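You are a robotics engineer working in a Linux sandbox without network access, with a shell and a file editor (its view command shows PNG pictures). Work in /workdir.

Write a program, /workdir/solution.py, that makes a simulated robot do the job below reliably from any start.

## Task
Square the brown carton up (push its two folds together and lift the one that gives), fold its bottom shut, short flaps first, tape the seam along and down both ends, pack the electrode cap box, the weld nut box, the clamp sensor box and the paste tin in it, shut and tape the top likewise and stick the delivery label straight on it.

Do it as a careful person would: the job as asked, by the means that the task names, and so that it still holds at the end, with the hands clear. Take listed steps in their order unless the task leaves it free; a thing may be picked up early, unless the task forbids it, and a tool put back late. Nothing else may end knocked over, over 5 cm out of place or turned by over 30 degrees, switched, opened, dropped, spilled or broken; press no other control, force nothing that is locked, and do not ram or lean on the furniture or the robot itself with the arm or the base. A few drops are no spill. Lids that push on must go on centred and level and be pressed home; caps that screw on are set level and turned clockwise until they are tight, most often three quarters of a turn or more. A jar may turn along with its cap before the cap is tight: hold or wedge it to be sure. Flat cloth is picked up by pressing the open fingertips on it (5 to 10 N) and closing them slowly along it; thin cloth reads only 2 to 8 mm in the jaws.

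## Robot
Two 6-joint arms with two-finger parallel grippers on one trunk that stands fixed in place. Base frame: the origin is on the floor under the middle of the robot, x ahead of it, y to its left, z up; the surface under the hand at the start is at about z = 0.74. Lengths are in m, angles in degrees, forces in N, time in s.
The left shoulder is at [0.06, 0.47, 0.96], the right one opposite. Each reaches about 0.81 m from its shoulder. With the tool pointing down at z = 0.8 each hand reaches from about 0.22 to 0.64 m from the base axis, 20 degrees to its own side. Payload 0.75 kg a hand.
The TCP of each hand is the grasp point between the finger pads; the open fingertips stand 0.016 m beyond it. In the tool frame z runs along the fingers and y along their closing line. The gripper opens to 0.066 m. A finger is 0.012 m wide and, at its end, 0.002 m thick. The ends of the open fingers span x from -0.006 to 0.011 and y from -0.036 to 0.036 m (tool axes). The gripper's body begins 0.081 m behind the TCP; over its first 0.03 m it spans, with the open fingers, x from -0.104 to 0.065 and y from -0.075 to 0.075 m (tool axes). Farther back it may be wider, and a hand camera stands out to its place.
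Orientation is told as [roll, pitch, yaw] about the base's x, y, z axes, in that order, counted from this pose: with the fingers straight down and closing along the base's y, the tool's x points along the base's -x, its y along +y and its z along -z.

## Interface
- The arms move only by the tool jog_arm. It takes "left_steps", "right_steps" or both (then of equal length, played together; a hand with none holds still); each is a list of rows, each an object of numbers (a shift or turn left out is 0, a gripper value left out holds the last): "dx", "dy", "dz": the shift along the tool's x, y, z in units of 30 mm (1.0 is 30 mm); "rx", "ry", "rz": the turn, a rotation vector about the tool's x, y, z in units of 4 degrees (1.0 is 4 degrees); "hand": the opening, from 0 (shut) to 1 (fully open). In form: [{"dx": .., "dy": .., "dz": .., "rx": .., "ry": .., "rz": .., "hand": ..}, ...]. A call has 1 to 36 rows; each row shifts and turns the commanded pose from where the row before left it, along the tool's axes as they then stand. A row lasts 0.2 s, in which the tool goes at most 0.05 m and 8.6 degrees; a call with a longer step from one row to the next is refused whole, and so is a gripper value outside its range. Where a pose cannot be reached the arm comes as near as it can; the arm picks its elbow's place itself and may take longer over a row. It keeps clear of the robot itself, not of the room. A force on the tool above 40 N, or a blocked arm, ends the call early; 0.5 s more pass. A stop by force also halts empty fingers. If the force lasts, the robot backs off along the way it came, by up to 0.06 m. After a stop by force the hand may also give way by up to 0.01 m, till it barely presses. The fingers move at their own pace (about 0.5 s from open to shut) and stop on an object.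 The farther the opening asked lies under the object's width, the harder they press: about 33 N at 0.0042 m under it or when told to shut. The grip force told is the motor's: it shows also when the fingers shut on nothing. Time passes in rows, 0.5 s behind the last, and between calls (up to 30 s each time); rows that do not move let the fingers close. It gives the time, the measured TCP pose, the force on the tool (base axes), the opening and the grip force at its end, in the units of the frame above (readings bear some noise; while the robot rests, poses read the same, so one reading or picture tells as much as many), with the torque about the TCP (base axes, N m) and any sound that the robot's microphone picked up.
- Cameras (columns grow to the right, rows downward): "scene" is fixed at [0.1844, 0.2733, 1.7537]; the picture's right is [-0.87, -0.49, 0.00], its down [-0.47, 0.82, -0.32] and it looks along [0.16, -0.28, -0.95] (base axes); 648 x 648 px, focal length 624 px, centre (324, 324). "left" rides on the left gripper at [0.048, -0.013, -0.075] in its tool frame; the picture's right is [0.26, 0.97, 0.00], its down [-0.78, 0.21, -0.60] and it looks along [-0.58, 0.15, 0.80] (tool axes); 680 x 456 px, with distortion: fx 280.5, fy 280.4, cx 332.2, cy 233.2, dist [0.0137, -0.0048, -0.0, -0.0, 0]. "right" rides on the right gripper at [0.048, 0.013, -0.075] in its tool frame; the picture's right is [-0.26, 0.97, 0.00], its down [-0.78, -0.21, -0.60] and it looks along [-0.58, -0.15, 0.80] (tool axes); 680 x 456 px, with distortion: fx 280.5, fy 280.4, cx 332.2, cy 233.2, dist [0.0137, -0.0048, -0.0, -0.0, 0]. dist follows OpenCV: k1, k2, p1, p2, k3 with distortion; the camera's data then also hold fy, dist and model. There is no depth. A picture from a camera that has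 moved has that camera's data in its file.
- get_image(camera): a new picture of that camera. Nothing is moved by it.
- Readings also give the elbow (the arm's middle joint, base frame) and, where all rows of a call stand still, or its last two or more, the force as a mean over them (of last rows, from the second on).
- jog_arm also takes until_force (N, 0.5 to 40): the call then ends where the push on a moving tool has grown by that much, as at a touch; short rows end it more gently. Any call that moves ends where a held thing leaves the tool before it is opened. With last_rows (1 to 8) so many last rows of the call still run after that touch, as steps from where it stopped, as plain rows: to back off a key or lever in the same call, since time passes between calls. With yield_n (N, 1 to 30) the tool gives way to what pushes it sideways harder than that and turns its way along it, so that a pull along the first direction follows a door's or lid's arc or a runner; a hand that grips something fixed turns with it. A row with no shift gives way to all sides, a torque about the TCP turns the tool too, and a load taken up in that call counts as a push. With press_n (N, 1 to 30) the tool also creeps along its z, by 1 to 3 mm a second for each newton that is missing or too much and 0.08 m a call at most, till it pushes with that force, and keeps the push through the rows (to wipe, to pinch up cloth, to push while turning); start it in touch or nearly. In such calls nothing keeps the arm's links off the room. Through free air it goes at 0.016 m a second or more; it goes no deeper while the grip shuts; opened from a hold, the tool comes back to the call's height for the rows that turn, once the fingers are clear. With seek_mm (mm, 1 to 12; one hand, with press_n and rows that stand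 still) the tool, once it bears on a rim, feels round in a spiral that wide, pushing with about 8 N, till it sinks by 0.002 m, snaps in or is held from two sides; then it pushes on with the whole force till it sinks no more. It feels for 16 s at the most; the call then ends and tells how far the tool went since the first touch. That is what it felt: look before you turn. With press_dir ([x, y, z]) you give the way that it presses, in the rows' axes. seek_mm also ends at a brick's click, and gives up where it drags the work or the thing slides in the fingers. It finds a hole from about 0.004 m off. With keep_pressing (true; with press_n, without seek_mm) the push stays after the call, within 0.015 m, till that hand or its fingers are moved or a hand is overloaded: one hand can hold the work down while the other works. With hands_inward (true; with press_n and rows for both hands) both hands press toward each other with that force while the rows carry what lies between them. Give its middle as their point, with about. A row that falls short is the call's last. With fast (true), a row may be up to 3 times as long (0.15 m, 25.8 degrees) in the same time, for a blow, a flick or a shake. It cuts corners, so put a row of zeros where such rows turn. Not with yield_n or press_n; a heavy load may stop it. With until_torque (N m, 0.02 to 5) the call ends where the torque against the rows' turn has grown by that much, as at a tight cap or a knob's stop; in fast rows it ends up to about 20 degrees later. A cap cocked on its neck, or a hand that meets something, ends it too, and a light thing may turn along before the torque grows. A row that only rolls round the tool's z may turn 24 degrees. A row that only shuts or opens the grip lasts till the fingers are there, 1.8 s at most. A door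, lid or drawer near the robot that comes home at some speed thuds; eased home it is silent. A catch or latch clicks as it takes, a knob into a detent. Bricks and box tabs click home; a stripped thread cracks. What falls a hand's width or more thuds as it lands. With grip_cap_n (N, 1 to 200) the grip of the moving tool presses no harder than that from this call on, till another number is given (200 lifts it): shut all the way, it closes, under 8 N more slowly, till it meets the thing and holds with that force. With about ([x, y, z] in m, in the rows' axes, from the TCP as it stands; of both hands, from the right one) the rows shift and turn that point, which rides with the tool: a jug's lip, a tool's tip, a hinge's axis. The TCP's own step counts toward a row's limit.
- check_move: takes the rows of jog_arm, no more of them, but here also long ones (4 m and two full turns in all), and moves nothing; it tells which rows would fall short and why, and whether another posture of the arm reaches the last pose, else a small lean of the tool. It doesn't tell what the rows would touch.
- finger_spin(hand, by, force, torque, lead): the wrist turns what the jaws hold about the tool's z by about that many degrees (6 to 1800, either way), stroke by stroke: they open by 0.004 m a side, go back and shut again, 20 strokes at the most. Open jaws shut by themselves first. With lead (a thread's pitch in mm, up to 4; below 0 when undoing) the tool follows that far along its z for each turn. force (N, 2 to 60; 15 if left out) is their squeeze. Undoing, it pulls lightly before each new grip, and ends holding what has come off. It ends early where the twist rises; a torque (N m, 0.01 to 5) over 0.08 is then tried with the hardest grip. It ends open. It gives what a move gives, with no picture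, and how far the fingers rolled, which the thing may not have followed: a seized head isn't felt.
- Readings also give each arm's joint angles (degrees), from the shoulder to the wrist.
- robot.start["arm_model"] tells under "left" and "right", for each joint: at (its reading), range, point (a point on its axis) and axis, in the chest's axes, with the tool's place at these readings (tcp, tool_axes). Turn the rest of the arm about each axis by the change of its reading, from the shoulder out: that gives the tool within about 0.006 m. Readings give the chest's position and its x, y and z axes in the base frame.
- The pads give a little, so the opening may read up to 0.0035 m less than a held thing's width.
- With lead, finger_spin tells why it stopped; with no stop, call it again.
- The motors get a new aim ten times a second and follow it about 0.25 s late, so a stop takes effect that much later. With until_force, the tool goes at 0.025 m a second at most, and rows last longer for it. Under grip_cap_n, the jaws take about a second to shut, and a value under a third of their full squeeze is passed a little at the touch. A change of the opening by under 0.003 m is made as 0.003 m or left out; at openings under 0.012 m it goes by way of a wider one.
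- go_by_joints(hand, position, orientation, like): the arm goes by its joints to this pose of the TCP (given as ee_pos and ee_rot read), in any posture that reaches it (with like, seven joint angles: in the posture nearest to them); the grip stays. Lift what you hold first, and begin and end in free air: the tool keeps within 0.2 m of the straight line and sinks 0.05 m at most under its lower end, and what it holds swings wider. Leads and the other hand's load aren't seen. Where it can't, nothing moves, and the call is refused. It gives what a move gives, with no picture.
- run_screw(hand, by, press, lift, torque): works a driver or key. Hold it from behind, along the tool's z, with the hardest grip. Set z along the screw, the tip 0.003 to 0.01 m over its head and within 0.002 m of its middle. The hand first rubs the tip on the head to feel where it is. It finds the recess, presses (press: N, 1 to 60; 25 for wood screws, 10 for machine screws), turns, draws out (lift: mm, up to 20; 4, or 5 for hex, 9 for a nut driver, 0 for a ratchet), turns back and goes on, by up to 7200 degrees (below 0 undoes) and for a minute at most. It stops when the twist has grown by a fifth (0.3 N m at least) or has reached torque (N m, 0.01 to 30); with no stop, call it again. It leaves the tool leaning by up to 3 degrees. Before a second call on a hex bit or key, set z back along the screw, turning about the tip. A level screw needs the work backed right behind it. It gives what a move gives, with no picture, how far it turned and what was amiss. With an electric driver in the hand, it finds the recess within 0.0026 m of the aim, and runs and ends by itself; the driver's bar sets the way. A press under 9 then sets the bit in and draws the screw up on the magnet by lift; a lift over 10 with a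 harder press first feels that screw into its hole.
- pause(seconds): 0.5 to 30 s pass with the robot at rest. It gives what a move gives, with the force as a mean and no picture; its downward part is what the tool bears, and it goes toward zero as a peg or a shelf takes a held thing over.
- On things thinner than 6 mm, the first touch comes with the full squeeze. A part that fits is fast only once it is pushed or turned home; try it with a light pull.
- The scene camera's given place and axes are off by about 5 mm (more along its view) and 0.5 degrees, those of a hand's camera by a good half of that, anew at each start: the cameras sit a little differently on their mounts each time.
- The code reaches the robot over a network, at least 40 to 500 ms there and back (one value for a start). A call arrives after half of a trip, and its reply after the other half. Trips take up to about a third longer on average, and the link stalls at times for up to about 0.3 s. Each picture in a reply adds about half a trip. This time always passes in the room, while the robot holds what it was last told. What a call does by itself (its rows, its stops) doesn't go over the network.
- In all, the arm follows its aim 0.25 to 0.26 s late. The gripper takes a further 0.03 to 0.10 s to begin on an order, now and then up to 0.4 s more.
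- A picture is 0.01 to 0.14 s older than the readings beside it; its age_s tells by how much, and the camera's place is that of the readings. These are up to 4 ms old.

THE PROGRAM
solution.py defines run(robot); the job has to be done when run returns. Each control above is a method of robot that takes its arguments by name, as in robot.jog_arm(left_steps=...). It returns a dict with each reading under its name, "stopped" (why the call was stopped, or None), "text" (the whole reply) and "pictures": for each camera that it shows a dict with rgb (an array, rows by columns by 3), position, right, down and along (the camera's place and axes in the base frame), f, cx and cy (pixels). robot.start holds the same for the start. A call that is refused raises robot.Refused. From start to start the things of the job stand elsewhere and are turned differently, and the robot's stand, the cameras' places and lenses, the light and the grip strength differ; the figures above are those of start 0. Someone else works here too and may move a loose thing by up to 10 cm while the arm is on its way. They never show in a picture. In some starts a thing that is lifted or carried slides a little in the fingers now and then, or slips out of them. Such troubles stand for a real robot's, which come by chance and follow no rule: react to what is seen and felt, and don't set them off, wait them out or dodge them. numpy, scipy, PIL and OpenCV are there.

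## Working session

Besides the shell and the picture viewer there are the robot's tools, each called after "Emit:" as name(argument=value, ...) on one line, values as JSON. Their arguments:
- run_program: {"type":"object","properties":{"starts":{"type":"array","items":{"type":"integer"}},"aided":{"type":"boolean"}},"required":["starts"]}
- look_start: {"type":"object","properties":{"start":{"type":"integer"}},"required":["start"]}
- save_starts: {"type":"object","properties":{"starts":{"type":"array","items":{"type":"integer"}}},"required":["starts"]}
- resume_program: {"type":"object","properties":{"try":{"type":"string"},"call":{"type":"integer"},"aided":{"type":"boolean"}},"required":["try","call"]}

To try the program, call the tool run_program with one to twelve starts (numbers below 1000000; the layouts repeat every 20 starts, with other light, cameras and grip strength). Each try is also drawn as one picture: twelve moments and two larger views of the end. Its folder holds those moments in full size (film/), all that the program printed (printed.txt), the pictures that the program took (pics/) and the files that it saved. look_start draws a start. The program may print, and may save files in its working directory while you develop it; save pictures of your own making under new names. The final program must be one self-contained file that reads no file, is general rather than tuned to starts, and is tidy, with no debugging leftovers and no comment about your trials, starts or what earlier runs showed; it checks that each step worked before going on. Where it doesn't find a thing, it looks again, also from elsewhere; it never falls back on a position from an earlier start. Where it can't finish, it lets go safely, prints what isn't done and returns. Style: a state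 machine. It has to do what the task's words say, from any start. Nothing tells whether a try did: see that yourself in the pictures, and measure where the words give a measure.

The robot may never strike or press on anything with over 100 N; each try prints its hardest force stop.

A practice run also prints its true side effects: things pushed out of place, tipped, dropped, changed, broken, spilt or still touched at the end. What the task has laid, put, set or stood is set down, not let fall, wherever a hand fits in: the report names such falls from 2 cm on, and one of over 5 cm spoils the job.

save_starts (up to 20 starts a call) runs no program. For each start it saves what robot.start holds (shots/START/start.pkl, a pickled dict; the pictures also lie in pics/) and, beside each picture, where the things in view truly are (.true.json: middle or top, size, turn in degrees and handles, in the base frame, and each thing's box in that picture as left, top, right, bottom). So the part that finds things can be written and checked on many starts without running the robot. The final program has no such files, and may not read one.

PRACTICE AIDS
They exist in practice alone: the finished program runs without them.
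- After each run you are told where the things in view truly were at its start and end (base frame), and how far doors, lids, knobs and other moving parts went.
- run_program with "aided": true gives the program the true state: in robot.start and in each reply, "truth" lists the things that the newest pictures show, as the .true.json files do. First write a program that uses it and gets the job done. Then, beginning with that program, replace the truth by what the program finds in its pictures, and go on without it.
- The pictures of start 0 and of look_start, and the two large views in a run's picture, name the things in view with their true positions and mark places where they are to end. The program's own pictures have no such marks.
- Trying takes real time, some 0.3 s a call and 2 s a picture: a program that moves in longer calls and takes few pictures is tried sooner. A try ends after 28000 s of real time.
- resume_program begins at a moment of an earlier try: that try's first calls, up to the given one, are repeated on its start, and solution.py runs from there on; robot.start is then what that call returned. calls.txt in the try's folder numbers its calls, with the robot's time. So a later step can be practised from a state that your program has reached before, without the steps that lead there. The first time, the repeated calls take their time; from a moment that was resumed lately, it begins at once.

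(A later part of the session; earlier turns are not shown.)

Emit:
run_program(starts=[84,87,89,92,94,97,98,99,100,103,110,116])

```text
start 84: the program ran to its end; ended at 1279 s after 533 calls; force stops 0; side effects: none; picture: runs/132_start84/film.png
truly, at the start (base frame, m): brown carton middle [0.385, -0.115, 0.742], turned -90.0 degrees; electrode cap box middle [0.474, 0.271, 0.754], turned -18.0 degrees; brown carton inside top [0.34, -0.115, 0.828], turned -90.0 degrees; weld nut box middle [0.335, 0.27, 0.759], turned -117.0 degrees; clamp sensor box middle [0.438, 0.105, 0.757], turned -178.0 degrees; paste tin middle [0.569, -0.02, 0.758], turned -154.0 degrees; delivery label middle [0.55, 0.125, 0.815], turned -90.0 degrees; brown carton left bottom flap middle [0.295, -0.08, 0.749], turned to 0.0 degrees (shut 90.0, open 0.0); brown carton front bottom flap middle [0.291, -0.115, 0.742], turned to 0.0 degrees (shut 90.0, open 0.0); brown carton left wall middle [0.385, -0.08, 0.749], turned to 2.0 degrees (shut 90.0, open 0.0); brown carton back bottom flap middle [0.291, -0.285, 0.752], turned to 0.0 degrees (shut 90.0, open 0.0); brown carton back wall middle [0.385, -0.285, 0.752], turned to 178.0 degrees (shut 90.0, open 0.0); brown carton left top flap middle [0.475, -0.08, 0.749], turned to 0.0 degrees (shut 90.0, open 0.0); brown carton front top flap middle [0.479, -0.115, 0.742], turned to 0.0 degrees (shut 90.0, open 0.0); label feeder middle [0.576, 0.125, 0.777], turned -90.0 degrees; brown carton right bottom flap middle [0.295, -0.32, 0.745], turned to -0.0 degrees (shut 90.0, open 0.0)
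truly, at the end (base frame, m): brown carton middle [0.458, -0.161, 0.792], turned -76.0 degrees; delivery label middle [0.336, -0.195, 0.845], turned -166.0 degrees; red tape gun middle [0.428, -0.516, 0.769], turned 10.0 degrees
truly, parts that move: brown carton left bottom flap turns from 90 (shut) to 0 (open) degrees: 0 at the start, 0 to 95.1 on the way, 89.7 at the end; brown carton front bottom flap turns from 90 (shut) to 0 (open) degrees: 0 at the start, 0 to 90.3 on the way, 90 at the end; brown carton left wall turns from 90 (shut) to 0 (open) degrees: 2 at the start, 2 to 134.7 on the way, 89.1 at the end; brown carton back bottom flap turns from 90 (shut) to 0 (open) degrees: 0 at the start, 0 to 90.3 on the way, 90 at the end; brown carton back wall turns from 90 (shut) to 0 (open) degrees: 178 at the start, 45.3 to 178 on the way, 90.9 at the end; brown carton left top flap turns from 90 (shut) to 0 (open) degrees: 0 at the start, 0 to 95 on the way, 89.9 at the end; brown carton front top flap turns from 90 (shut) to 0 (open) degrees: 0 at the start, -1.3 to 90.3 on the way, 90 at the end; brown carton right bottom flap turns from 90 (shut) to 0 (open) degrees: -0 at the start, -0 to 95 on the way, 89.7 at the end
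square: the fold does not give
square: the fold does not give
done

start 87: the program ran to its end; ended at 1342 s after 550 calls; force stops 0; side effects: none; picture: runs/132_start87/film.png
truly, at the start (base frame, m): brown carton middle [0.335, -0.165, 0.742], turned -90.0 degrees; electrode cap box middle [0.25, 0.025, 0.754], turned -2.0 degrees; brown carton inside top [0.29, -0.165, 0.828], turned -90.0 degrees; weld nut box middle [0.396, 0.162, 0.759], turned -178.0 degrees; clamp sensor box middle [0.402, 0.024, 0.757], turned 55.0 degrees; paste tin middle [0.276, 0.214, 0.758], turned 58.0 degrees; delivery label middle [0.5, 0.075, 0.815], turned -90.0 degrees; label feeder middle [0.526, 0.075, 0.777], turned -90.0 degrees; brown carton left wall middle [0.335, -0.13, 0.749], turned to 2.0 degrees (shut 90.0, open 0.0); brown carton left top flap middle [0.425, -0.13, 0.749], turned to 0.0 degrees (shut 90.0, open 0.0); brown carton front top flap middle [0.429, -0.165, 0.742], turned to 0.0 degrees (shut 90.0, open 0.0); brown carton left bottom flap middle [0.245, -0.13, 0.749], turned to 0.0 degrees (shut 90.0, open 0.0); brown carton front bottom flap middle [0.241, -0.165, 0.742], turned to 0.0 degrees (shut 90.0, open 0.0); brown carton back wall middle [0.335, -0.335, 0.752], turned to 178.0 degrees (shut 90.0, open 0.0); brown carton back top flap middle [0.429, -0.335, 0.752], turned to 0.0 degrees (shut 90.0, open 0.0); brown carton back bottom flap middle [0.241, -0.335, 0.752], turned to 0.0 degrees (shut 90.0, open 0.0)
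truly, at the end (base frame, m): brown carton middle [0.456, -0.195, 0.792], turned -77.0 degrees; delivery label middle [0.33, -0.223, 0.845], turned -167.0 degrees; red tape gun middle [0.373, -0.568, 0.769], turned 10.0 degrees
truly, parts that move: brown carton left wall turns from 90 (shut) to 0 (open) degrees: 2 at the start, 2 to 133.2 on the way, 88.7 at the end; brown carton left top flap turns from 90 (shut) to 0 (open) degrees: 0 at the start, 0 to 94.8 on the way, 89.8 at the end; brown carton front top flap turns from 90 (shut) to 0 (open) degrees: 0 at the start, -2.1 to 90.3 on the way, 90 at the end; brown carton left bottom flap turns from 90 (shut) to 0 (open) degrees: 0 at the start, 0 to 95 on the way, 89.7 at the end; brown carton front bottom flap turns from 90 (shut) to 0 (open) degrees: 0 at the start, 0 to 90.3 on the way, 90 at the end; brown carton back wall turns from 90 (shut) to 0 (open) degrees: 178 at the start, 46.8 to 178 on the way, 91.3 at the end; brown carton back top flap turns from 90 (shut) to 0 (open) degrees: 0 at the start, -1.4 to 90.3 on the way, 90 at the end; brown carton back bottom flap turns from 90 (shut) to 0 (open) degrees: 0 at the start, 0 to 90.3 on the way, 90 at the end
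done

start 89: the program ran to its end; ended at 1199 s after 494 calls; force stops 0; side effects: none; picture: runs/132_start89/film.png
truly, at the start (base frame, m): brown carton middle [0.385, -0.203, 0.742], turned -92.0 degrees; electrode cap box middle [0.274, 0.037, 0.754], turned -26.0 degrees; brown carton inside top [0.341, -0.202, 0.828], turned -92.0 degrees; weld nut box middle [0.239, 0.182, 0.759], turned -127.0 degrees; clamp sensor box middle [0.401, 0.079, 0.757], turned -89.0 degrees; paste tin middle [0.406, 0.241, 0.758], turned 11.0 degrees; delivery label middle [0.552, 0.03, 0.815], turned -75.0 degrees; brown carton left wall middle [0.387, -0.168, 0.749], turned to 2.0 degrees (shut 90.0, open 0.0); brown carton left bottom flap middle [0.297, -0.165, 0.749], turned to 0.0 degrees (shut 90.0, open 0.0); brown carton front bottom flap middle [0.292, -0.2, 0.742], turned to 0.0 degrees (shut 90.0, open 0.0); brown carton left top flap middle [0.476, -0.171, 0.749], turned to 0.0 degrees (shut 90.0, open 0.0); brown carton front top flap middle [0.479, -0.206, 0.742], turned to 0.0 degrees (shut 90.0, open 0.0); brown carton back wall middle [0.38, -0.373, 0.752], turned to 178.0 degrees (shut 90.0, open 0.0); brown carton back bottom flap middle [0.286, -0.37, 0.752], turned to 0.0 degrees (shut 90.0, open 0.0); label feeder middle [0.577, 0.037, 0.777], turned -75.0 degrees; brown carton back top flap middle [0.474, -0.376, 0.752], turned to 0.0 degrees (shut 90.0, open 0.0)
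truly, at the end (base frame, m): brown carton middle [0.472, -0.149, 0.792], turned -76.0 degrees; delivery label middle [0.342, -0.161, 0.845], turned -167.0 degrees; red tape gun middle [0.444, -0.604, 0.769], turned -7.0 degrees
truly, parts that move: brown carton left wall turns from 90 (shut) to 0 (open) degrees: 2 at the start, 2 to 134.2 on the way, 87.8 at the end; brown carton left bottom flap turns from 90 (shut) to 0 (open) degrees: 0 at the start, 0 to 95.4 on the way, 89.7 at the end; brown carton front bottom flap turns from 90 (shut) to 0 (open) degrees: 0 at the start, 0 to 90.3 on the way, 90 at the end; brown carton left top flap turns from 90 (shut) to 0 (open) degrees: 0 at the start, 0 to 95.3 on the way, 89.8 at the end; brown carton front top flap turns from 90 (shut) to 0 (open) degrees: 0 at the start, -2 to 90.3 on the way, 90 at the end; brown carton back wall turns from 90 (shut) to 0 (open) degrees: 178 at the start, 45.8 to 178 on the way, 92.2 at the end; brown carton back bottom flap turns from 90 (shut) to 0 (open) degrees: 0 at the start, -1.4 to 90.3 on the way, 90 at the end; brown carton back top flap turns from 90 (shut) to 0 (open) degrees: 0 at the start, -1.5 to 90.3 on the way, 90 at the end
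done

start 92: the program ran to its end; ended at 1233 s after 486 calls; force stops 0; side effects: none; picture: runs/132_start92/film.png
truly, at the start (base frame, m): brown carton middle [0.402, -0.218, 0.742], turned -92.0 degrees; electrode cap box middle [0.409, -0.033, 0.754], turned -128.0 degrees; brown carton inside top [0.357, -0.217, 0.828], turned -92.0 degrees; weld nut box middle [0.495, 0.184, 0.759], turned -4.0 degrees; clamp sensor box middle [0.275, 0.072, 0.757], turned -5.0 degrees; paste tin middle [0.325, 0.145, 0.758], turned -176.0 degrees; delivery label middle [0.519, 0.019, 0.815], turned -100.0 degrees; label feeder middle [0.545, 0.014, 0.777], turned -100.0 degrees; brown carton left bottom flap middle [0.313, -0.181, 0.749], turned to 0.0 degrees (shut 90.0, open 0.0); brown carton front bottom flap middle [0.308, -0.216, 0.742], turned to 0.0 degrees (shut 90.0, open 0.0); brown carton left wall middle [0.403, -0.183, 0.749], turned to 2.0 degrees (shut 90.0, open 0.0); brown carton left top flap middle [0.493, -0.186, 0.749], turned to 0.0 degrees (shut 90.0, open 0.0); brown carton back bottom flap middle [0.303, -0.386, 0.752], turned to 0.0 degrees (shut 90.0, open 0.0); brown carton front top flap middle [0.496, -0.221, 0.742], turned to 0.0 degrees (shut 90.0, open 0.0); brown carton back wall middle [0.397, -0.388, 0.752], turned to 178.0 degrees (shut 90.0, open 0.0); brown carton back top flap middle [0.491, -0.391, 0.752], turned to 0.0 degrees (shut 90.0, open 0.0)
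truly, at the end (base frame, m): brown carton middle [0.475, -0.163, 0.792], turned -76.0 degrees; delivery label middle [0.351, -0.195, 0.845], turned -166.0 degrees
truly, parts that move: brown carton left bottom flap turns from 90 (shut) to 0 (open) degrees: 0 at the start, 0 to 95.1 on the way, 89.7 at the end; brown carton front bottom flap turns from 90 (shut) to 0 (open) degrees: 0 at the start, 0 to 90.3 on the way, 90 at the end; brown carton left wall turns from 90 (shut) to 0 (open) degrees: 2 at the start, 2 to 134.8 on the way, 88.5 at the end; brown carton left top flap turns from 90 (shut) to 0 (open) degrees: 0 at the start, 0 to 95.3 on the way, 89.9 at the end; brown carton back bottom flap turns from 90 (shut) to 0 (open) degrees: 0 at the start, 0 to 90.3 on the way, 90 at the end; brown carton front top flap turns from 90 (shut) to 0 (open) degrees: 0 at the start, -1.9 to 90.3 on the way, 90.1 at the end; brown carton back wall turns from 90 (shut) to 0 (open) degrees: 178 at the start, 45.2 to 178 on the way, 91.5 at the end; brown carton back top flap turns from 90 (shut) to 0 (open) degrees: 0 at the start, -0.1 to 90.3 on the way, 90.2 at the end
done

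start 94: the program ran to its end; ended at 1418 s after 529 calls; force stops 0; side effects: none; picture: runs/132_start94/film.png
truly, at the start (base frame, m): brown carton middle [0.382, -0.259, 0.742], turned -84.0 degrees; electrode cap box middle [0.293, -0.007, 0.754], turned -59.0 degrees; brown carton inside top [0.338, -0.263, 0.828], turned -84.0 degrees; weld nut box middle [0.306, 0.103, 0.759], turned -30.0 degrees; clamp sensor box middle [0.399, -0.06, 0.757], turned 122.0 degrees; paste tin middle [0.404, 0.131, 0.758], turned 112.0 degrees; delivery label middle [0.523, 0.133, 0.815], turned -83.0 degrees; brown carton left bottom flap middle [0.289, -0.233, 0.749], turned to 0.0 degrees (shut 90.0, open 0.0); brown carton left wall middle [0.379, -0.224, 0.749], turned to 2.0 degrees (shut 90.0, open 0.0); brown carton front bottom flap middle [0.289, -0.268, 0.742], turned to 0.0 degrees (shut 90.0, open 0.0); label feeder middle [0.549, 0.137, 0.777], turned -83.0 degrees; brown carton left top flap middle [0.468, -0.215, 0.749], turned to 0.0 degrees (shut 90.0, open 0.0); brown carton front top flap middle [0.475, -0.249, 0.742], turned to 0.0 degrees (shut 90.0, open 0.0); brown carton back bottom flap middle [0.306, -0.437, 0.752], turned to 0.0 degrees (shut 90.0, open 0.0); brown carton back wall middle [0.399, -0.428, 0.752], turned to 178.0 degrees (shut 90.0, open 0.0); brown carton back top flap middle [0.493, -0.418, 0.752], turned to 0.0 degrees (shut 90.0, open 0.0)
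truly, at the end (base frame, m): brown carton middle [0.464, -0.171, 0.792], turned -74.0 degrees; delivery label middle [0.341, -0.21, 0.845], turned -164.0 degrees; red tape gun middle [0.401, -0.66, 0.769], turned 2.0 degrees
truly, parts that move: brown carton left bottom flap turns from 90 (shut) to 0 (open) degrees: 0 at the start, 0 to 94.9 on the way, 89.7 at the end; brown carton left wall turns from 90 (shut) to 0 (open) degrees: 2 at the start, 2 to 134.1 on the way, 87.8 at the end; brown carton front bottom flap turns from 90 (shut) to 0 (open) degrees: 0 at the start, 0 to 90.3 on the way, 90 at the end; brown carton left top flap turns from 90 (shut) to 0 (open) degrees: 0 at the start, 0 to 95 on the way, 89.8 at the end; brown carton front top flap turns from 90 (shut) to 0 (open) degrees: 0 at the start, -1.4 to 90.3 on the way, 90 at the end; brown carton back bottom flap turns from 90 (shut) to 0 (open) degrees: 0 at the start, 0 to 90.3 on the way, 90 at the end; brown carton back wall turns from 90 (shut) to 0 (open) degrees: 178 at the start, 45.9 to 178 on the way, 92.2 at the end; brown carton back top flap turns from 90 (shut) to 0 (open) degrees: 0 at the start, -1.5 to 90.3 on the way, 90 at the end
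clear: the left hand has missed the electrode cap box
done

start 97: the program ran to its end; ended at 1475 s after 517 calls; force stops 0; side effects: none; picture: runs/132_start97/film.png
truly, at the start (base frame, m): electrode cap box middle [0.258, 0.098, 0.754], turned 6.0 degrees; brown carton inside top [0.25, -0.075, 0.828], turned -82.0 degrees; weld nut box middle [0.287, 0.274, 0.759], turned 175.0 degrees; clamp sensor box middle [0.422, 0.157, 0.757], turned -178.0 degrees; paste tin middle [0.39, 0.275, 0.758], turned 35.0 degrees; delivery label middle [0.555, 0.176, 0.815], turned -110.0 degrees; brown carton left wall middle [0.289, -0.033, 0.749], turned to 2.0 degrees (shut 90.0, open 0.0); brown carton left top flap middle [0.378, -0.02, 0.749], turned to 0.0 degrees (shut 90.0, open 0.0); brown carton front top flap middle [0.387, -0.054, 0.742], turned to 0.0 degrees (shut 90.0, open 0.0); brown carton back wall middle [0.318, -0.236, 0.752], turned to 178.0 degrees (shut 90.0, open 0.0); brown carton back top flap middle [0.411, -0.223, 0.752], turned to 0.0 degrees (shut 90.0, open 0.0); brown carton left bottom flap middle [0.2, -0.046, 0.749], turned to 0.0 degrees (shut 90.0, open 0.0); brown carton front bottom flap middle [0.201, -0.082, 0.742], turned to 0.0 degrees (shut 90.0, open 0.0); label feeder middle [0.579, 0.167, 0.777], turned -110.0 degrees; brown carton back bottom flap middle [0.226, -0.25, 0.752], turned to 0.0 degrees (shut 90.0, open 0.0); red tape gun middle [0.37, -0.437, 0.769], turned 20.0 degrees
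truly, at the end (base frame, m): brown carton middle [0.47, -0.177, 0.792], turned -77.0 degrees; delivery label middle [0.346, -0.21, 0.845], turned -167.0 degrees; red tape gun middle [0.373, -0.437, 0.769], turned 19.0 degrees
truly, parts that move: brown carton left wall turns from 90 (shut) to 0 (open) degrees: 2 at the start, 2 to 133.4 on the way, 88 at the end; brown carton left top flap turns from 90 (shut) to 0 (open) degrees: 0 at the start, 0 to 95.1 on the way, 89.9 at the end; brown carton front top flap turns from 90 (shut) to 0 (open) degrees: 0 at the start, -2.2 to 90.3 on the way, 90 at the end; brown carton back wall turns from 90 (shut) to 0 (open) degrees: 178 at the start, 46.6 to 178 on the way, 92 at the end; brown carton back top flap turns from 90 (shut) to 0 (open) degrees: 0 at the start, 0 to 90.3 on the way, 90.1 at the end; brown carton left bottom flap turns from 90 (shut) to 0 (open) degrees: 0 at the start, 0 to 94.8 on the way, 89.7 at the end; brown carton front bottom flap turns from 90 (shut) to 0 (open) degrees: 0 at the start, 0 to 90.3 on the way, 90 at the end; brown carton back bottom flap turns from 90 (shut) to 0 (open) degrees: 0 at the start, 0 to 90.3 on the way, 90 at the end
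fetch_gun: stopped in row 8 (right hand): the held thing left the tool; the commanded pose is now the measured one
done

start 98: the program ran to its end; ended at 1423 s after 591 calls; force stops 0; side effects: none; picture: runs/132_start98/film.png
truly, at the start (base frame, m): brown carton middle [0.352, -0.162, 0.742], turned -76.0 degrees; electrode cap box middle [0.294, 0.063, 0.754], turned 75.0 degrees; brown carton inside top [0.308, -0.173, 0.828], turned -76.0 degrees; weld nut box middle [0.509, 0.236, 0.759], turned 89.0 degrees; clamp sensor box middle [0.399, 0.203, 0.757], turned -66.0 degrees; paste tin middle [0.295, 0.308, 0.758], turned 145.0 degrees; delivery label middle [0.513, 0.118, 0.815], turned -96.0 degrees; brown carton left wall middle [0.343, -0.128, 0.749], turned to 2.0 degrees (shut 90.0, open 0.0); brown carton left top flap middle [0.43, -0.106, 0.749], turned to 0.0 degrees (shut 90.0, open 0.0); brown carton front top flap middle [0.443, -0.139, 0.742], turned to 0.0 degrees (shut 90.0, open 0.0); brown carton left bottom flap middle [0.256, -0.151, 0.749], turned to 0.0 degrees (shut 90.0, open 0.0); brown carton front bottom flap middle [0.261, -0.186, 0.742], turned to 0.0 degrees (shut 90.0, open 0.0); brown carton back wall middle [0.394, -0.327, 0.752], turned to 178.0 degrees (shut 90.0, open 0.0); brown carton back top flap middle [0.485, -0.303, 0.752], turned to 0.0 degrees (shut 90.0, open 0.0); label feeder middle [0.539, 0.115, 0.777], turned -96.0 degrees; brown carton back bottom flap middle [0.303, -0.35, 0.752], turned to 0.0 degrees (shut 90.0, open 0.0)
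truly, at the end (base frame, m): brown carton middle [0.464, -0.159, 0.792], turned -73.0 degrees; delivery label middle [0.341, -0.198, 0.845], turned -162.0 degrees; red tape gun middle [0.437, -0.514, 0.769], turned 6.0 degrees
truly, parts that move: brown carton left wall turns from 90 (shut) to 0 (open) degrees: 2 at the start, 2 to 132.4 on the way, 88.6 at the end; brown carton left top flap turns from 90 (shut) to 0 (open) degrees: 0 at the start, 0 to 95.1 on the way, 89.8 at the end; brown carton front top flap turns from 90 (shut) to 0 (open) degrees: 0 at the start, -2.8 to 90.3 on the way, 90 at the end; brown carton left bottom flap turns from 90 (shut) to 0 (open) degrees: 0 at the start, 0 to 95 on the way, 89.7 at the end; brown carton front bottom flap turns from 90 (shut) to 0 (open) degrees: 0 at the start, 0 to 90.3 on the way, 90 at the end; brown carton back wall turns from 90 (shut) to 0 (open) degrees: 178 at the start, 47.6 to 178 on the way, 91.4 at the end; brown carton back top flap turns from 90 (shut) to 0 (open) degrees: 0 at the start, -1.5 to 90.3 on the way, 90 at the end; brown carton back bottom flap turns from 90 (shut) to 0 (open) degrees: 0 at the start, -1.4 to 90.3 on the way, 90 at the end
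fetch_gun: stopped in row 7 (right hand): the held thing left the tool; the commanded pose is now the measured one
hold_shut: there is no tape on the left end
done

start 99: the program ran to its end; ended at 1498 s after 554 calls; force stops 0; side effects: none; picture: runs/132_start99/film.png
truly, at the start (base frame, m): brown carton middle [0.347, -0.16, 0.742], turned -65.0 degrees; electrode cap box middle [0.28, 0.045, 0.754], turned 0.0 degrees; brown carton inside top [0.307, -0.179, 0.828], turned -65.0 degrees; weld nut box middle [0.268, 0.162, 0.759], turned 14.0 degrees; clamp sensor box middle [0.426, 0.054, 0.757], turned -13.0 degrees; paste tin middle [0.327, 0.31, 0.758], turned 33.0 degrees; delivery label middle [0.46, 0.214, 0.815], turned -73.0 degrees; label feeder middle [0.485, 0.221, 0.777], turned -73.0 degrees; brown carton left bottom flap middle [0.251, -0.166, 0.749], turned to 0.0 degrees (shut 90.0, open 0.0); brown carton left wall middle [0.332, -0.128, 0.749], turned to 2.0 degrees (shut 90.0, open 0.0); brown carton front bottom flap middle [0.262, -0.199, 0.742], turned to 0.0 degrees (shut 90.0, open 0.0); brown carton left top flap middle [0.414, -0.09, 0.749], turned to 0.0 degrees (shut 90.0, open 0.0); brown carton front top flap middle [0.432, -0.12, 0.742], turned to 0.0 degrees (shut 90.0, open 0.0); brown carton back bottom flap middle [0.335, -0.353, 0.752], turned to 0.0 degrees (shut 90.0, open 0.0); brown carton back wall middle [0.42, -0.313, 0.752], turned to 178.0 degrees (shut 90.0, open 0.0); brown carton back top flap middle [0.504, -0.273, 0.752], turned to 0.0 degrees (shut 90.0, open 0.0)
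truly, at the end (base frame, m): brown carton middle [0.472, -0.179, 0.792], turned -74.0 degrees; delivery label middle [0.346, -0.219, 0.845], turned -165.0 degrees; red tape gun middle [0.378, -0.555, 0.769], turned -3.0 degrees
truly, parts that move: brown carton left bottom flap turns from 90 (shut) to 0 (open) degrees: 0 at the start, 0 to 95.3 on the way, 89.7 at the end; brown carton left wall turns from 90 (shut) to 0 (open) degrees: 2 at the start, 2 to 133.6 on the way, 88.3 at the end; brown carton front bottom flap turns from 90 (shut) to 0 (open) degrees: 0 at the start, 0 to 90.3 on the way, 90 at the end; brown carton left top flap turns from 90 (shut) to 0 (open) degrees: 0 at the start, 0 to 94.8 on the way, 89.7 at the end; brown carton front top flap turns from 90 (shut) to 0 (open) degrees: 0 at the start, -1.5 to 90.3 on the way, 90 at the end; brown carton back bottom flap turns from 90 (shut) to 0 (open) degrees: 0 at the start, 0 to 90.3 on the way, 90 at the end; brown carton back wall turns from 90 (shut) to 0 (open) degrees: 178 at the start, 46.4 to 178 on the way, 91.7 at the end; brown carton back top flap turns from 90 (shut) to 0 (open) degrees: 0 at the start, -1.4 to 90.3 on the way, 89.9 at the end
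done

start 100: the program ran to its end; ended at 1299 s after 571 calls; force stops 0; side effects: none; picture: runs/132_start100/film.png
truly, at the start (base frame, m): brown carton middle [0.385, -0.082, 0.742], turned -104.0 degrees; electrode cap box middle [0.302, 0.171, 0.754], turned 52.0 degrees; brown carton inside top [0.342, -0.07, 0.828], turned -104.0 degrees; weld nut box middle [0.308, 0.353, 0.759], turned 37.0 degrees; clamp sensor box middle [0.39, 0.129, 0.757], turned 82.0 degrees; paste tin middle [0.551, 0.081, 0.758], turned -179.0 degrees; delivery label middle [0.517, 0.269, 0.815], turned -55.0 degrees; label feeder middle [0.538, 0.284, 0.777], turned -55.0 degrees; brown carton left bottom flap middle [0.307, -0.025, 0.749], turned to 0.0 degrees (shut 90.0, open 0.0); brown carton front bottom flap middle [0.294, -0.058, 0.742], turned to 0.0 degrees (shut 90.0, open 0.0); brown carton left wall middle [0.394, -0.048, 0.749], turned to 2.0 degrees (shut 90.0, open 0.0); brown carton back bottom flap middle [0.252, -0.223, 0.752], turned to 0.0 degrees (shut 90.0, open 0.0); brown carton back wall middle [0.343, -0.246, 0.752], turned to 178.0 degrees (shut 90.0, open 0.0); brown carton left top flap middle [0.481, -0.07, 0.749], turned to 0.0 degrees (shut 90.0, open 0.0); brown carton front top flap middle [0.476, -0.105, 0.742], turned to 0.0 degrees (shut 90.0, open 0.0); brown carton back top flap middle [0.434, -0.27, 0.752], turned to 0.0 degrees (shut 90.0, open 0.0)
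truly, at the end (base frame, m): brown carton middle [0.466, -0.156, 0.792], turned -76.0 degrees; delivery label middle [0.341, -0.189, 0.845], turned -166.0 degrees
truly, parts that move: brown carton left bottom flap turns from 90 (shut) to 0 (open) degrees: 0 at the start, 0 to 94.8 on the way, 89.7 at the end; brown carton front bottom flap turns from 90 (shut) to 0 (open) degrees: 0 at the start, 0 to 90.3 on the way, 90 at the end; brown carton left wall turns from 90 (shut) to 0 (open) degrees: 2 at the start, 2 to 132.4 on the way, 87.8 at the end; brown carton back bottom flap turns from 90 (shut) to 0 (open) degrees: 0 at the start, 0 to 90.3 on the way, 90 at the end; brown carton back wall turns from 90 (shut) to 0 (open) degrees: 178 at the start, 47.6 to 178 on the way, 92.2 at the end; brown carton left top flap turns from 90 (shut) to 0 (open) degrees: 0 at the start, 0 to 95 on the way, 89.9 at the end; brown carton front top flap turns from 90 (shut) to 0 (open) degrees: 0 at the start, -2.5 to 90.3 on the way, 90 at the end; brown carton back top flap turns from 90 (shut) to 0 (open) degrees: 0 at the start, -0.2 to 90.3 on the way, 90.1 at the end
done

start 103: the program ran to its end; ended at 720 s after 274 calls; force stops 0; side effects: none; picture: runs/132_start103/film.png
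truly, at the start (base frame, m): electrode cap box middle [0.341, 0.07, 0.754], turned -29.0 degrees; brown carton inside top [0.454, -0.139, 0.828], turned -102.0 degrees; weld nut box middle [0.461, 0.052, 0.759], turned 93.0 degrees; clamp sensor box middle [0.491, 0.183, 0.757], turned -98.0 degrees; paste tin middle [0.407, 0.206, 0.758], turned 131.0 degrees; delivery label middle [0.65, 0.079, 0.815], turned -78.0 degrees; brown carton left bottom flap middle [0.418, -0.095, 0.749], turned to 0.0 degrees (shut 90.0, open 0.0); brown carton front bottom flap middle [0.406, -0.129, 0.742], turned to 0.0 degrees (shut 90.0, open 0.0); brown carton back bottom flap middle [0.37, -0.295, 0.752], turned to 0.0 degrees (shut 90.0, open 0.0); brown carton left wall middle [0.506, -0.115, 0.749], turned to 2.0 degrees (shut 90.0, open 0.0); brown carton back wall middle [0.462, -0.315, 0.752], turned to 178.0 degrees (shut 90.0, open 0.0); brown carton left top flap middle [0.593, -0.134, 0.749], turned to 0.0 degrees (shut 90.0, open 0.0); brown carton front top flap middle [0.59, -0.169, 0.742], turned to 0.0 degrees (shut 90.0, open 0.0); label feeder middle [0.676, 0.085, 0.777], turned -78.0 degrees; brown carton back top flap middle [0.554, -0.335, 0.752], turned to 0.0 degrees (shut 90.0, open 0.0)
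truly, at the end (base frame, m): brown carton middle [0.466, -0.155, 0.792], turned -72.0 degrees; electrode cap box middle [0.361, 0.161, 0.754], turned -21.0 degrees; brown carton inside top [0.383, -0.181, 0.748], turned -72.0 degrees; weld nut box middle [0.312, 0.282, 0.759], turned 0.0 degrees; clamp sensor box middle [0.491, 0.183, 0.757], turned -98.0 degrees; paste tin middle [0.407, 0.206, 0.758], turned 131.0 degrees; delivery label middle [0.65, 0.079, 0.815], turned -78.0 degrees; red tape gun middle [0.454, -0.571, 0.769], turned 4.0 degrees
truly, parts that move: brown carton left bottom flap turns from 90 (shut) to 0 (open) degrees: 0 at the start, 0 to 96.6 on the way, 89.8 at the end; brown carton front bottom flap turns from 90 (shut) to 0 (open) degrees: 0 at the start, 0 to 90.3 on the way, 90 at the end; brown carton back bottom flap turns from 90 (shut) to 0 (open) degrees: 0 at the start, 0 to 90.3 on the way, 90 at the end; brown carton left wall turns from 90 (shut) to 0 (open) degrees: 2 at the start, 2 to 134 on the way, 89.2 at the end; brown carton back wall turns from 90 (shut) to 0 (open) degrees: 178 at the start, 46 to 178 on the way, 90.8 at the end; brown carton left top flap turns from 90 (shut) to 0 (open) degrees: 0 at the start, 0 to 0 on the way, 0 at the end; brown carton front top flap turns from 90 (shut) to 0 (open) degrees: 0 at the start, -0.6 to 1.6 on the way, -0.5 at the end; brown carton back top flap turns from 90 (shut) to 0 (open) degrees: 0 at the start, -1.9 to 1.2 on the way, 1.2 at the end
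clear: the left hand has missed the electrode cap box
clear: the left hand cannot get at its work
square: the fold does not give
pack: the left hand cannot get at its work
pack: the left hand cannot get at its work
pack: the left hand cannot get at its work
pack: the left hand cannot get at its work
pack: the left hand cannot get at its work
pack: the left hand cannot get at its work
not done: pack the electrode cap box, pack the weld nut box, pack the clamp sensor box, pack the paste tin, shut and tape the top, stick the label on straight

start 110: the program ran to its end; ended at 797 s after 338 calls; force stops 0; side effects: none; picture: runs/132_start110/film.png
truly, at the start (base frame, m): brown carton middle [0.399, -0.195, 0.742], turned -102.0 degrees; electrode cap box middle [0.278, 0.036, 0.754], turned 0.0 degrees; brown carton inside top [0.355, -0.185, 0.828], turned -102.0 degrees; weld nut box middle [0.303, 0.143, 0.759], turned 94.0 degrees; clamp sensor box middle [0.411, 0.039, 0.757], turned 21.0 degrees; paste tin middle [0.428, 0.153, 0.758], turned -156.0 degrees; delivery label middle [0.55, 0.053, 0.815], turned -74.0 degrees; brown carton left wall middle [0.406, -0.16, 0.749], turned to 2.0 degrees (shut 90.0, open 0.0); brown carton left bottom flap middle [0.318, -0.141, 0.749], turned to 0.0 degrees (shut 90.0, open 0.0); brown carton front bottom flap middle [0.307, -0.174, 0.742], turned to 0.0 degrees (shut 90.0, open 0.0); brown carton back wall middle [0.362, -0.36, 0.752], turned to 178.0 degrees (shut 90.0, open 0.0); brown carton back bottom flap middle [0.27, -0.34, 0.752], turned to 0.0 degrees (shut 90.0, open 0.0); brown carton left top flap middle [0.494, -0.18, 0.749], turned to 0.0 degrees (shut 90.0, open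 0.0); brown carton front top flap middle [0.49, -0.215, 0.742], turned to 0.0 degrees (shut 90.0, open 0.0); brown carton back top flap middle [0.454, -0.381, 0.752], turned to 0.0 degrees (shut 90.0, open 0.0); label feeder middle [0.575, 0.06, 0.777], turned -74.0 degrees
truly, at the end (base frame, m): brown carton middle [0.463, -0.171, 0.792], turned -76.0 degrees; electrode cap box middle [0.432, -0.236, 0.761], turned 102.0 degrees; brown carton inside top [0.379, -0.192, 0.748], turned -76.0 degrees; weld nut box middle [0.221, 0.155, 0.759], turned 94.0 degrees; clamp sensor box middle [0.283, 0.243, 0.757], turned 0.0 degrees; paste tin middle [0.428, 0.153, 0.758], turned -156.0 degrees; delivery label middle [0.55, 0.053, 0.815], turned -74.0 degrees; brown carton right top flap middle [0.409, -0.313, 0.882], turned to -0.0 degrees (shut 90.0, open 0.0)
truly, parts that move: brown carton left wall turns from 90 (shut) to 0 (open) degrees: 2 at the start, 2 to 133.1 on the way, 87.9 at the end; brown carton left bottom flap turns from 90 (shut) to 0 (open) degrees: 0 at the start, 0 to 95.2 on the way, 89.8 at the end; brown carton front bottom flap turns from 90 (shut) to 0 (open) degrees: 0 at the start, 0 to 90.3 on the way, 90.1 at the end; brown carton back wall turns from 90 (shut) to 0 (open) degrees: 178 at the start, 46.9 to 178 on the way, 92.1 at the end; brown carton back bottom flap turns from 90 (shut) to 0 (open) degrees: 0 at the start, -0.7 to 90.3 on the way, 90 at the end; brown carton left top flap turns from 90 (shut) to 0 (open) degrees: 0 at the start, 0 to 0 on the way, -0 at the end; brown carton front top flap turns from 90 (shut) to 0 (open) degrees: 0 at the start, -2.4 to 1.6 on the way, -1 at the end; brown carton back top flap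 turns from 90 (shut) to 0 (open) degrees: 0 at the start, 0 to 2.4 on the way, 1.3 at the end
pack: the left hand has missed the weld nut box
pack: the left hand has missed the weld nut box
pack: the left hand has missed the weld nut box
pack: the left hand has missed the weld nut box
pack: the left hand has missed the weld nut box
pack: the left hand has missed the weld nut box
not done: pack the weld nut box, pack the clamp sensor box, pack the paste tin, shut and tape the top, stick the label on straight

start 116: the program ran to its end; ended at 1356 s after 532 calls; force stops 0; side effects: none; picture: runs/132_start116/film.png
truly, at the start (base frame, m): brown carton middle [0.435, -0.115, 0.742], turned -90.0 degrees; electrode cap box middle [0.378, 0.264, 0.754], turned -141.0 degrees; brown carton inside top [0.39, -0.115, 0.828], turned -90.0 degrees; weld nut box middle [0.355, 0.16, 0.759], turned 4.0 degrees; clamp sensor box middle [0.478, 0.042, 0.757], turned 0.0 degrees; paste tin middle [0.506, 0.219, 0.758], turned -153.0 degrees; delivery label middle [0.6, 0.125, 0.815], turned -90.0 degrees; brown carton left bottom flap middle [0.345, -0.08, 0.749], turned to 0.0 degrees (shut 90.0, open 0.0); brown carton front bottom flap middle [0.341, -0.115, 0.742], turned to 0.0 degrees (shut 90.0, open 0.0); brown carton left wall middle [0.435, -0.08, 0.749], turned to 2.0 degrees (shut 90.0, open 0.0); brown carton back bottom flap middle [0.341, -0.285, 0.752], turned to 0.0 degrees (shut 90.0, open 0.0); brown carton back wall middle [0.435, -0.285, 0.752], turned to 178.0 degrees (shut 90.0, open 0.0); brown carton left top flap middle [0.525, -0.08, 0.749], turned to 0.0 degrees (shut 90.0, open 0.0); brown carton front top flap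 middle [0.529, -0.115, 0.742], turned to 0.0 degrees (shut 90.0, open 0.0); label feeder middle [0.626, 0.125, 0.777], turned -90.0 degrees; brown carton back top flap middle [0.529, -0.285, 0.752], turned to 0.0 degrees (shut 90.0, open 0.0)
truly, at the end (base frame, m): brown carton middle [0.464, -0.16, 0.792], turned -75.0 degrees; delivery label middle [0.343, -0.194, 0.845], turned -165.0 degrees
truly, parts that move: brown carton left bottom flap turns from 90 (shut) to 0 (open) degrees: 0 at the start, 0 to 96.3 on the way, 89.7 at the end; brown carton front bottom flap turns from 90 (shut) to 0 (open) degrees: 0 at the start, 0 to 90.3 on the way, 90 at the end; brown carton left wall turns from 90 (shut) to 0 (open) degrees: 2 at the start, 2 to 133.9 on the way, 88.6 at the end; brown carton back bottom flap turns from 90 (shut) to 0 (open) degrees: 0 at the start, -0.9 to 90.3 on the way, 90 at the end; brown carton back wall turns from 90 (shut) to 0 (open) degrees: 178 at the start, 46.1 to 178 on the way, 91.4 at the end; brown carton left top flap turns from 90 (shut) to 0 (open) degrees: 0 at the start, 0 to 95.2 on the way, 89.9 at the end; brown carton front top flap turns from 90 (shut) to 0 (open) degrees: 0 at the start, -1.3 to 90.3 on the way, 90 at the end; brown carton back top flap turns from 90 (shut) to 0 (open) degrees: 0 at the start, -1.5 to 90.3 on the way, 90.1 at the end
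square: the fold does not give
done
```

```bash
cd /workdir; sed -n '/    def clear/,/def choose_spot/p;/def approach_item/,/def laying/p' src/70_job.py; sed -n '/^class Item/,/^# The tape/p' src/16_things.py; sed -n '/def find_item/,/def find_gun/p' src/60_bench.py; ls runs/132_start110/pics/*.png | sed 's/.*\///' | tail -60 | tr '\n' ' '
```

```text
    def clear(self):
        """Move aside any item that lies where the carton or the hands have to go."""
        bench = self.bench
        for sealed in {False, True} - set(self.spots):
            self.spots[sealed] = self.choose_spot(sealed)
        needed = [span((-0.125, 0.3), (-0.16, 0.175), (0, 0.3)).moved(level((x, y, TABLE), yaw)) for x, y, yaw in self.spots.values()]
        if bench.carton.lying:
            ajar = bench.carton.opened(bench.carton.underside(), max(bench.carton.spread, 15))
            ways = self.opening_ways("items", "gun", carton=ajar) + self.opening_ways("items", "gun")
            squared = bench.carton.opened(ways[0].choice[0], 90)
            swept = bench.carton.solids() + [solid for way in ways for q in way.path or ()
                                             for solid in self.arms[way.side].solids(q, 0)]
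            slide = Pose(bench.carton.way_out())
            needed += swept + [solid.moved(slide) for solid in swept if slide.p.any()]
            needed += bench.carton.opened(ways[0].choice[0], 135).solids()
            with_gun = self.opening_ways("items"), self.opening_ways("items", carton=ajar), self.standing_ways(squared, "items")
            if not self.gun_home and min(right.merit for _, right in with_gun) < 0.4:
                self.take_gun()
                self.put_gun(GUN_ASIDE + min(0, bench.carton.place[1] + 0.24) * Y)
        needed = Crowd(needed)
        for item in sorted(self.loose_items(), key=lambda item: -item.pose.p[1]):
            if needed.distance(item.solid().skin(0.015)) < 0.01 and self.shifted[item] < 3:
                self.shifted[item] += 1
                places = [place for place in ASIDE if needed.distance(drum((*place, TABLE + 0.02), 0.055, 0.04)) > 0.014]
                self.move_item(item, left=self.free_places(item, places), right=self.free_places(item, BETWEEN_HANDS))
                return "clear"
        return "square" if bench.carton.lying else "fold_short"

    def choose_spot(self, sealed):
    def approach_item(self, item, plan):
        return self.approach(item.name, lambda views: self.bench.find_item(item, views), lambda: item.pose, plan)[0]

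    def handling(self, side, item, tilts, onward):
        """The ways to take an item and to put it down, which `onward(side, load)` gives, for the grip that suits both."""
        things = self.bench.things(item)

        def ways(grip):
            taking = self.choose(side, lambda grip: lowering_way(item.pose @ grip, FULL_OPENING), [grip], things)
            return [taking, onward(side, held_item(item, grip)) if taking.merit > 0 else taking]

        grips = sorted(item.grips(tilts), key=lambda grip: sum(grip.gap(tried)[1] < 35 for tried in item.failed_grips))
        return first_good(map(ways, grips), least_merit, 0.5)

    def take(self, item, plan):
        """Grip an item and lift it; gives the hand and its load."""
        way = self.approach_item(item, lambda: plan()[:1])
        arm = self.arms[way.side]
        item.failed_grips.append(way.choice)
        self.follow(way)
        self.arms.grip(way.side, 0)
        item.size = min(item.sizes(), key=lambda size: abs(size[1] - arm.width - 0.0015))
        if abs(arm.width - item.size[1]) > 0.008:
            item.upset = True
            raise Failed(f"the {way.side} hand has missed the {item.name}")
        arm.load = held_item(item, item.resting(place_of(item.pose)).inverse() @ item.pose @ way.choice)
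        item.pose = None
        self.shift(way.side, 0.08 * Z)
        item.failed_grips.pop()
        return way.side, arm.load

    def put(self, way):
        """Set the item in the hand down at the end of the way, and leave it."""
        arm = self.arms[way.side]
        item, opening = arm.load.thing, min(arm.load.width + 0.012, FULL_OPENING)
        back = [Key(key.pose, opening, pace=0.012) for key in way.stages[0][-2::-1]]
        self.enter(way)
        self.arms.follow(**{way.side: way.stages[0][:-1]})
        self.arms.sink(way.side, LAST_STRETCH + 0.003, 0.003)
        self.arms.grip(way.side, opening)
        item.pose, arm.load = item.resting(place_of(arm.goal @ arm.load.grip.inverse())), NOTHING
        self.arms.follow(**{way.side: back})

    def free_places(self, item, places, suits=lambda pose: True):
        """The item's poses at the first of the places that are free and suit."""
        crowd = Crowd(self.bench.things(item) + FURNITURE[1:])
        poses = (item.resting((*place, yaw)) for place in places for yaw in range(0, 180, 30))
        free = (pose for pose in poses for skin in [item.solid(pose).skin(0.02)]
                if self.bench.inset(skin) > 0.005 and crowd.distance(skin) > 0.025)
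        return list(islice(filter(suits, free), 24))

    def setting(self, side, load, poses):
        flips = [pose @ level(0 * Z, flip) for pose in poses for flip in (0, 180)]
        return self.choose(side, lambda pose: lowering_way(pose @ load.grip, None), flips, self.bench.things(load.thing), holding=load)

    def move_item(self, item, **poses):
        """Move an item, with the left hand if it can, to one of the poses given for that hand."""
        def setting(side, load):
            return self.setting(side, load, poses[side])

        self.put(setting(*self.take(item, lambda: first_good((self.handling(side, item, SLANTED, setting) for side in SIDES),
                                                             least_merit, 0.4))))

    def put_aside(self, side):
        """Set the item in a hand down on a free part of the table."""
        load = self.arms[side].load
        self.put(self.setting(side, load, self.free_places(load.thing, ASIDE if side == "left" else BETWEEN_HANDS)))

    def packing(self, side, load):
        carton, item = self.bench.carton, load.thing
        choices = [(spin, lean) for lean in (5, 10, 0) for spin in np.arange(90, 450, 30 if item.round else 180)]
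        return self.choose(side, lambda choice: packing_way(carton, item, load.grip, *choice), choices,
                           self.bench.things(item, "carton"), carton.changed(flaps=[-5] * 4).solids(), 0.5, load)

    def pack(self):
        """Put the next item into the carton; the left hand first brings it into the right one's reach if need be."""
        bench = self.bench
        for item in self.loose_items():
            if bench.carton.holds(item.pose.p) and not self.look_for(item):
                raise Failed(f"the {item} is not in the carton")
        if not self.loose_items():
            return "fold_short"
        if not self.look_at_carton().sealed:
            return self.note_failure("turn_over", "the carton is not on its bottom")
        self.keep_at_spot()
        item = min(self.loose_items(), key=lambda item: norm(item.pose.p - shoulder("right")))

        def plan():
            return self.handling("right", item, UPRIGHT, self.packing)

        def suits(pose):
            return self.choose("right", lambda grip: lowering_way(pose @ grip, FULL_OPENING), item.grips(UPRIGHT),
                               bench.things(item)).merit > 0.5

        if plan()[0].merit < 0.4:
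            poses = self.free_places(item, BETWEEN_HANDS, suits)
            self.move_item(item, left=poses, right=poses)
        self.park("left")
        self.put(self.packing(*self.take(item, plan)))
        return "pack"

    def look_for(self, item):
        """Find an item that has left the hand; tells whether it lies in the carton, and ticks it off if so."""
        bench = self.bench
        if not bench.find_item(item, bench.pictures("right")):
            self.watch(item.pose.p, {"right": 0.33 * Z})
            if not bench.find_item(item, bench.pictures("right")):
                self.look_round(item.name, lambda views: bench.find_item(item, views), item.pose.p, "left", "right")
        if bench.carton.holds(item.pose.p):
            item.pose = None
            self.tick(f"pack the {item}")
        return item.pose is None

    # ------------------------------------------------------------ the label

    def laying(self, carton, grip, *without, places=(0, 0.02, 0.04)):
class Item:
    """A thing to pack. `pose` is that of its middle, with x along its length; None once it is packed."""

    def __init__(self, name, colour, size, slot):
        self.name, self.colour, self.size, self.slot = name, colour, vec(*size), vec(*slot)
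        self.round = size[0] == size[1]
        self.pose, self.upset, self.failed_grips = None, False, []

    def __str__(self):
        return self.name

    def resting(self, place):
        return level((*place[:2], TABLE + self.size[2] / 2), place[2])

    def sizes(self):
        """Its length, width and height as it may lie; a box that has been upset may have rolled onto a long side."""
        return [self.size] + [self.size[[0, 2, 1]]] * (self.upset and not self.round)

    def solid(self, pose=None):
        return Solid(pose or self.pose, self.size)

    def grips(self, tilts):
        """Poses of the tool, in the item's axes, that take it across its width."""
        point = (max(self.size[2] - 0.01, 0.024) - self.size[2] / 2) * Z
        return [Pose(point, turn(spin * Z) @ turn(pitch * Y) @ turn(roll * X) @ DOWN)
                for pitch, roll in tilts for spin in range(0, 360, 30 if self.round else 180)]

    def label(self, size, place):
        """The white label on its top."""
        top = level((*place[:2], TABLE + size[2]), place[2])
        return [drum(top.p, 0.0265, 0)[::2] if self.round else Solid(top, size * (0.9, 0.735, 0)).corners()]


def packing_list():
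    """The items, each with its corner of the carton as signs of x and y."""
    return [Item("electrode cap box", "orange", (0.088, 0.04, 0.028), (1, -1)),
            Item("weld nut box", "green", (0.07, 0.048, 0.038), (1, 1)),
            Item("clamp sensor box", "blue", (0.095, 0.045, 0.034), (-1, 1)),
            Item("paste tin", "yellow", (0.056, 0.056, 0.037), (-1, -1))]


# The tape gun's axes: x from the middle of its handle to its head, z up as it lies on its side.
    def find_item(self, item, views):
        """An item is known by its white label and the colour round it; only the tin's thin rim calls for a label brighter than the table."""
        for white in ("white", "shaded white") if item.round else ("shaded white", "white"):
            found = []
            for size in item.sizes():
                shape = partial(item.label, size)
                place = locate(views, white, shape, place_of(item.pose), [0] if item.round else range(0, 180, 10), 0.1, item.colour)
                if place is not None:
                    found.append((agreement(views, white, shape(place)), size, place))
            if found:
                _, item.size, place = max(found, key=lambda option: option[0])
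                item.pose = item.resting(place)
                return True
        return False

    def locate_gun(self, views, rest, near):
        return locate(views, GUN_COLOURS[rest], partial(resting_gun_pieces, rest), near, range(0, 360, 8), 0.5, reach=0.012)

    def find_gun(self, views):
189_right.png 192_scene.png 193_left.png 194_right.png 219_scene.png 220_left.png 221_right.png 224_scene.png 225_left.png 226_right.png 229_scene.png 230_left.png 231_right.png 238_scene.png 239_left.png 240_right.png 243_scene.png 244_right.png 260_scene.png 261_right.png 264_scene.png 265_left.png 266_right.png 268_scene.png 269_left.png 277_scene.png 278_left.png 279_right.png 281_scene.png 282_left.png 284_scene.png 285_left.png 294_scene.png 295_left.png 296_right.png 298_scene.png 299_left.png 308_scene.png 309_left.png 310_right.png 312_scene.png 313_left.png 322_scene.png 323_left.png 324_right.png 326_scene.png 327_left.png 336_scene.png 337_left.png 338_right.png 340_scene.png 341_left.png 348_scene.png 349_right.png 351_scene.png 352_right.png 355_scene.png 356_right.png 365_scene.png 366_right.png 
```

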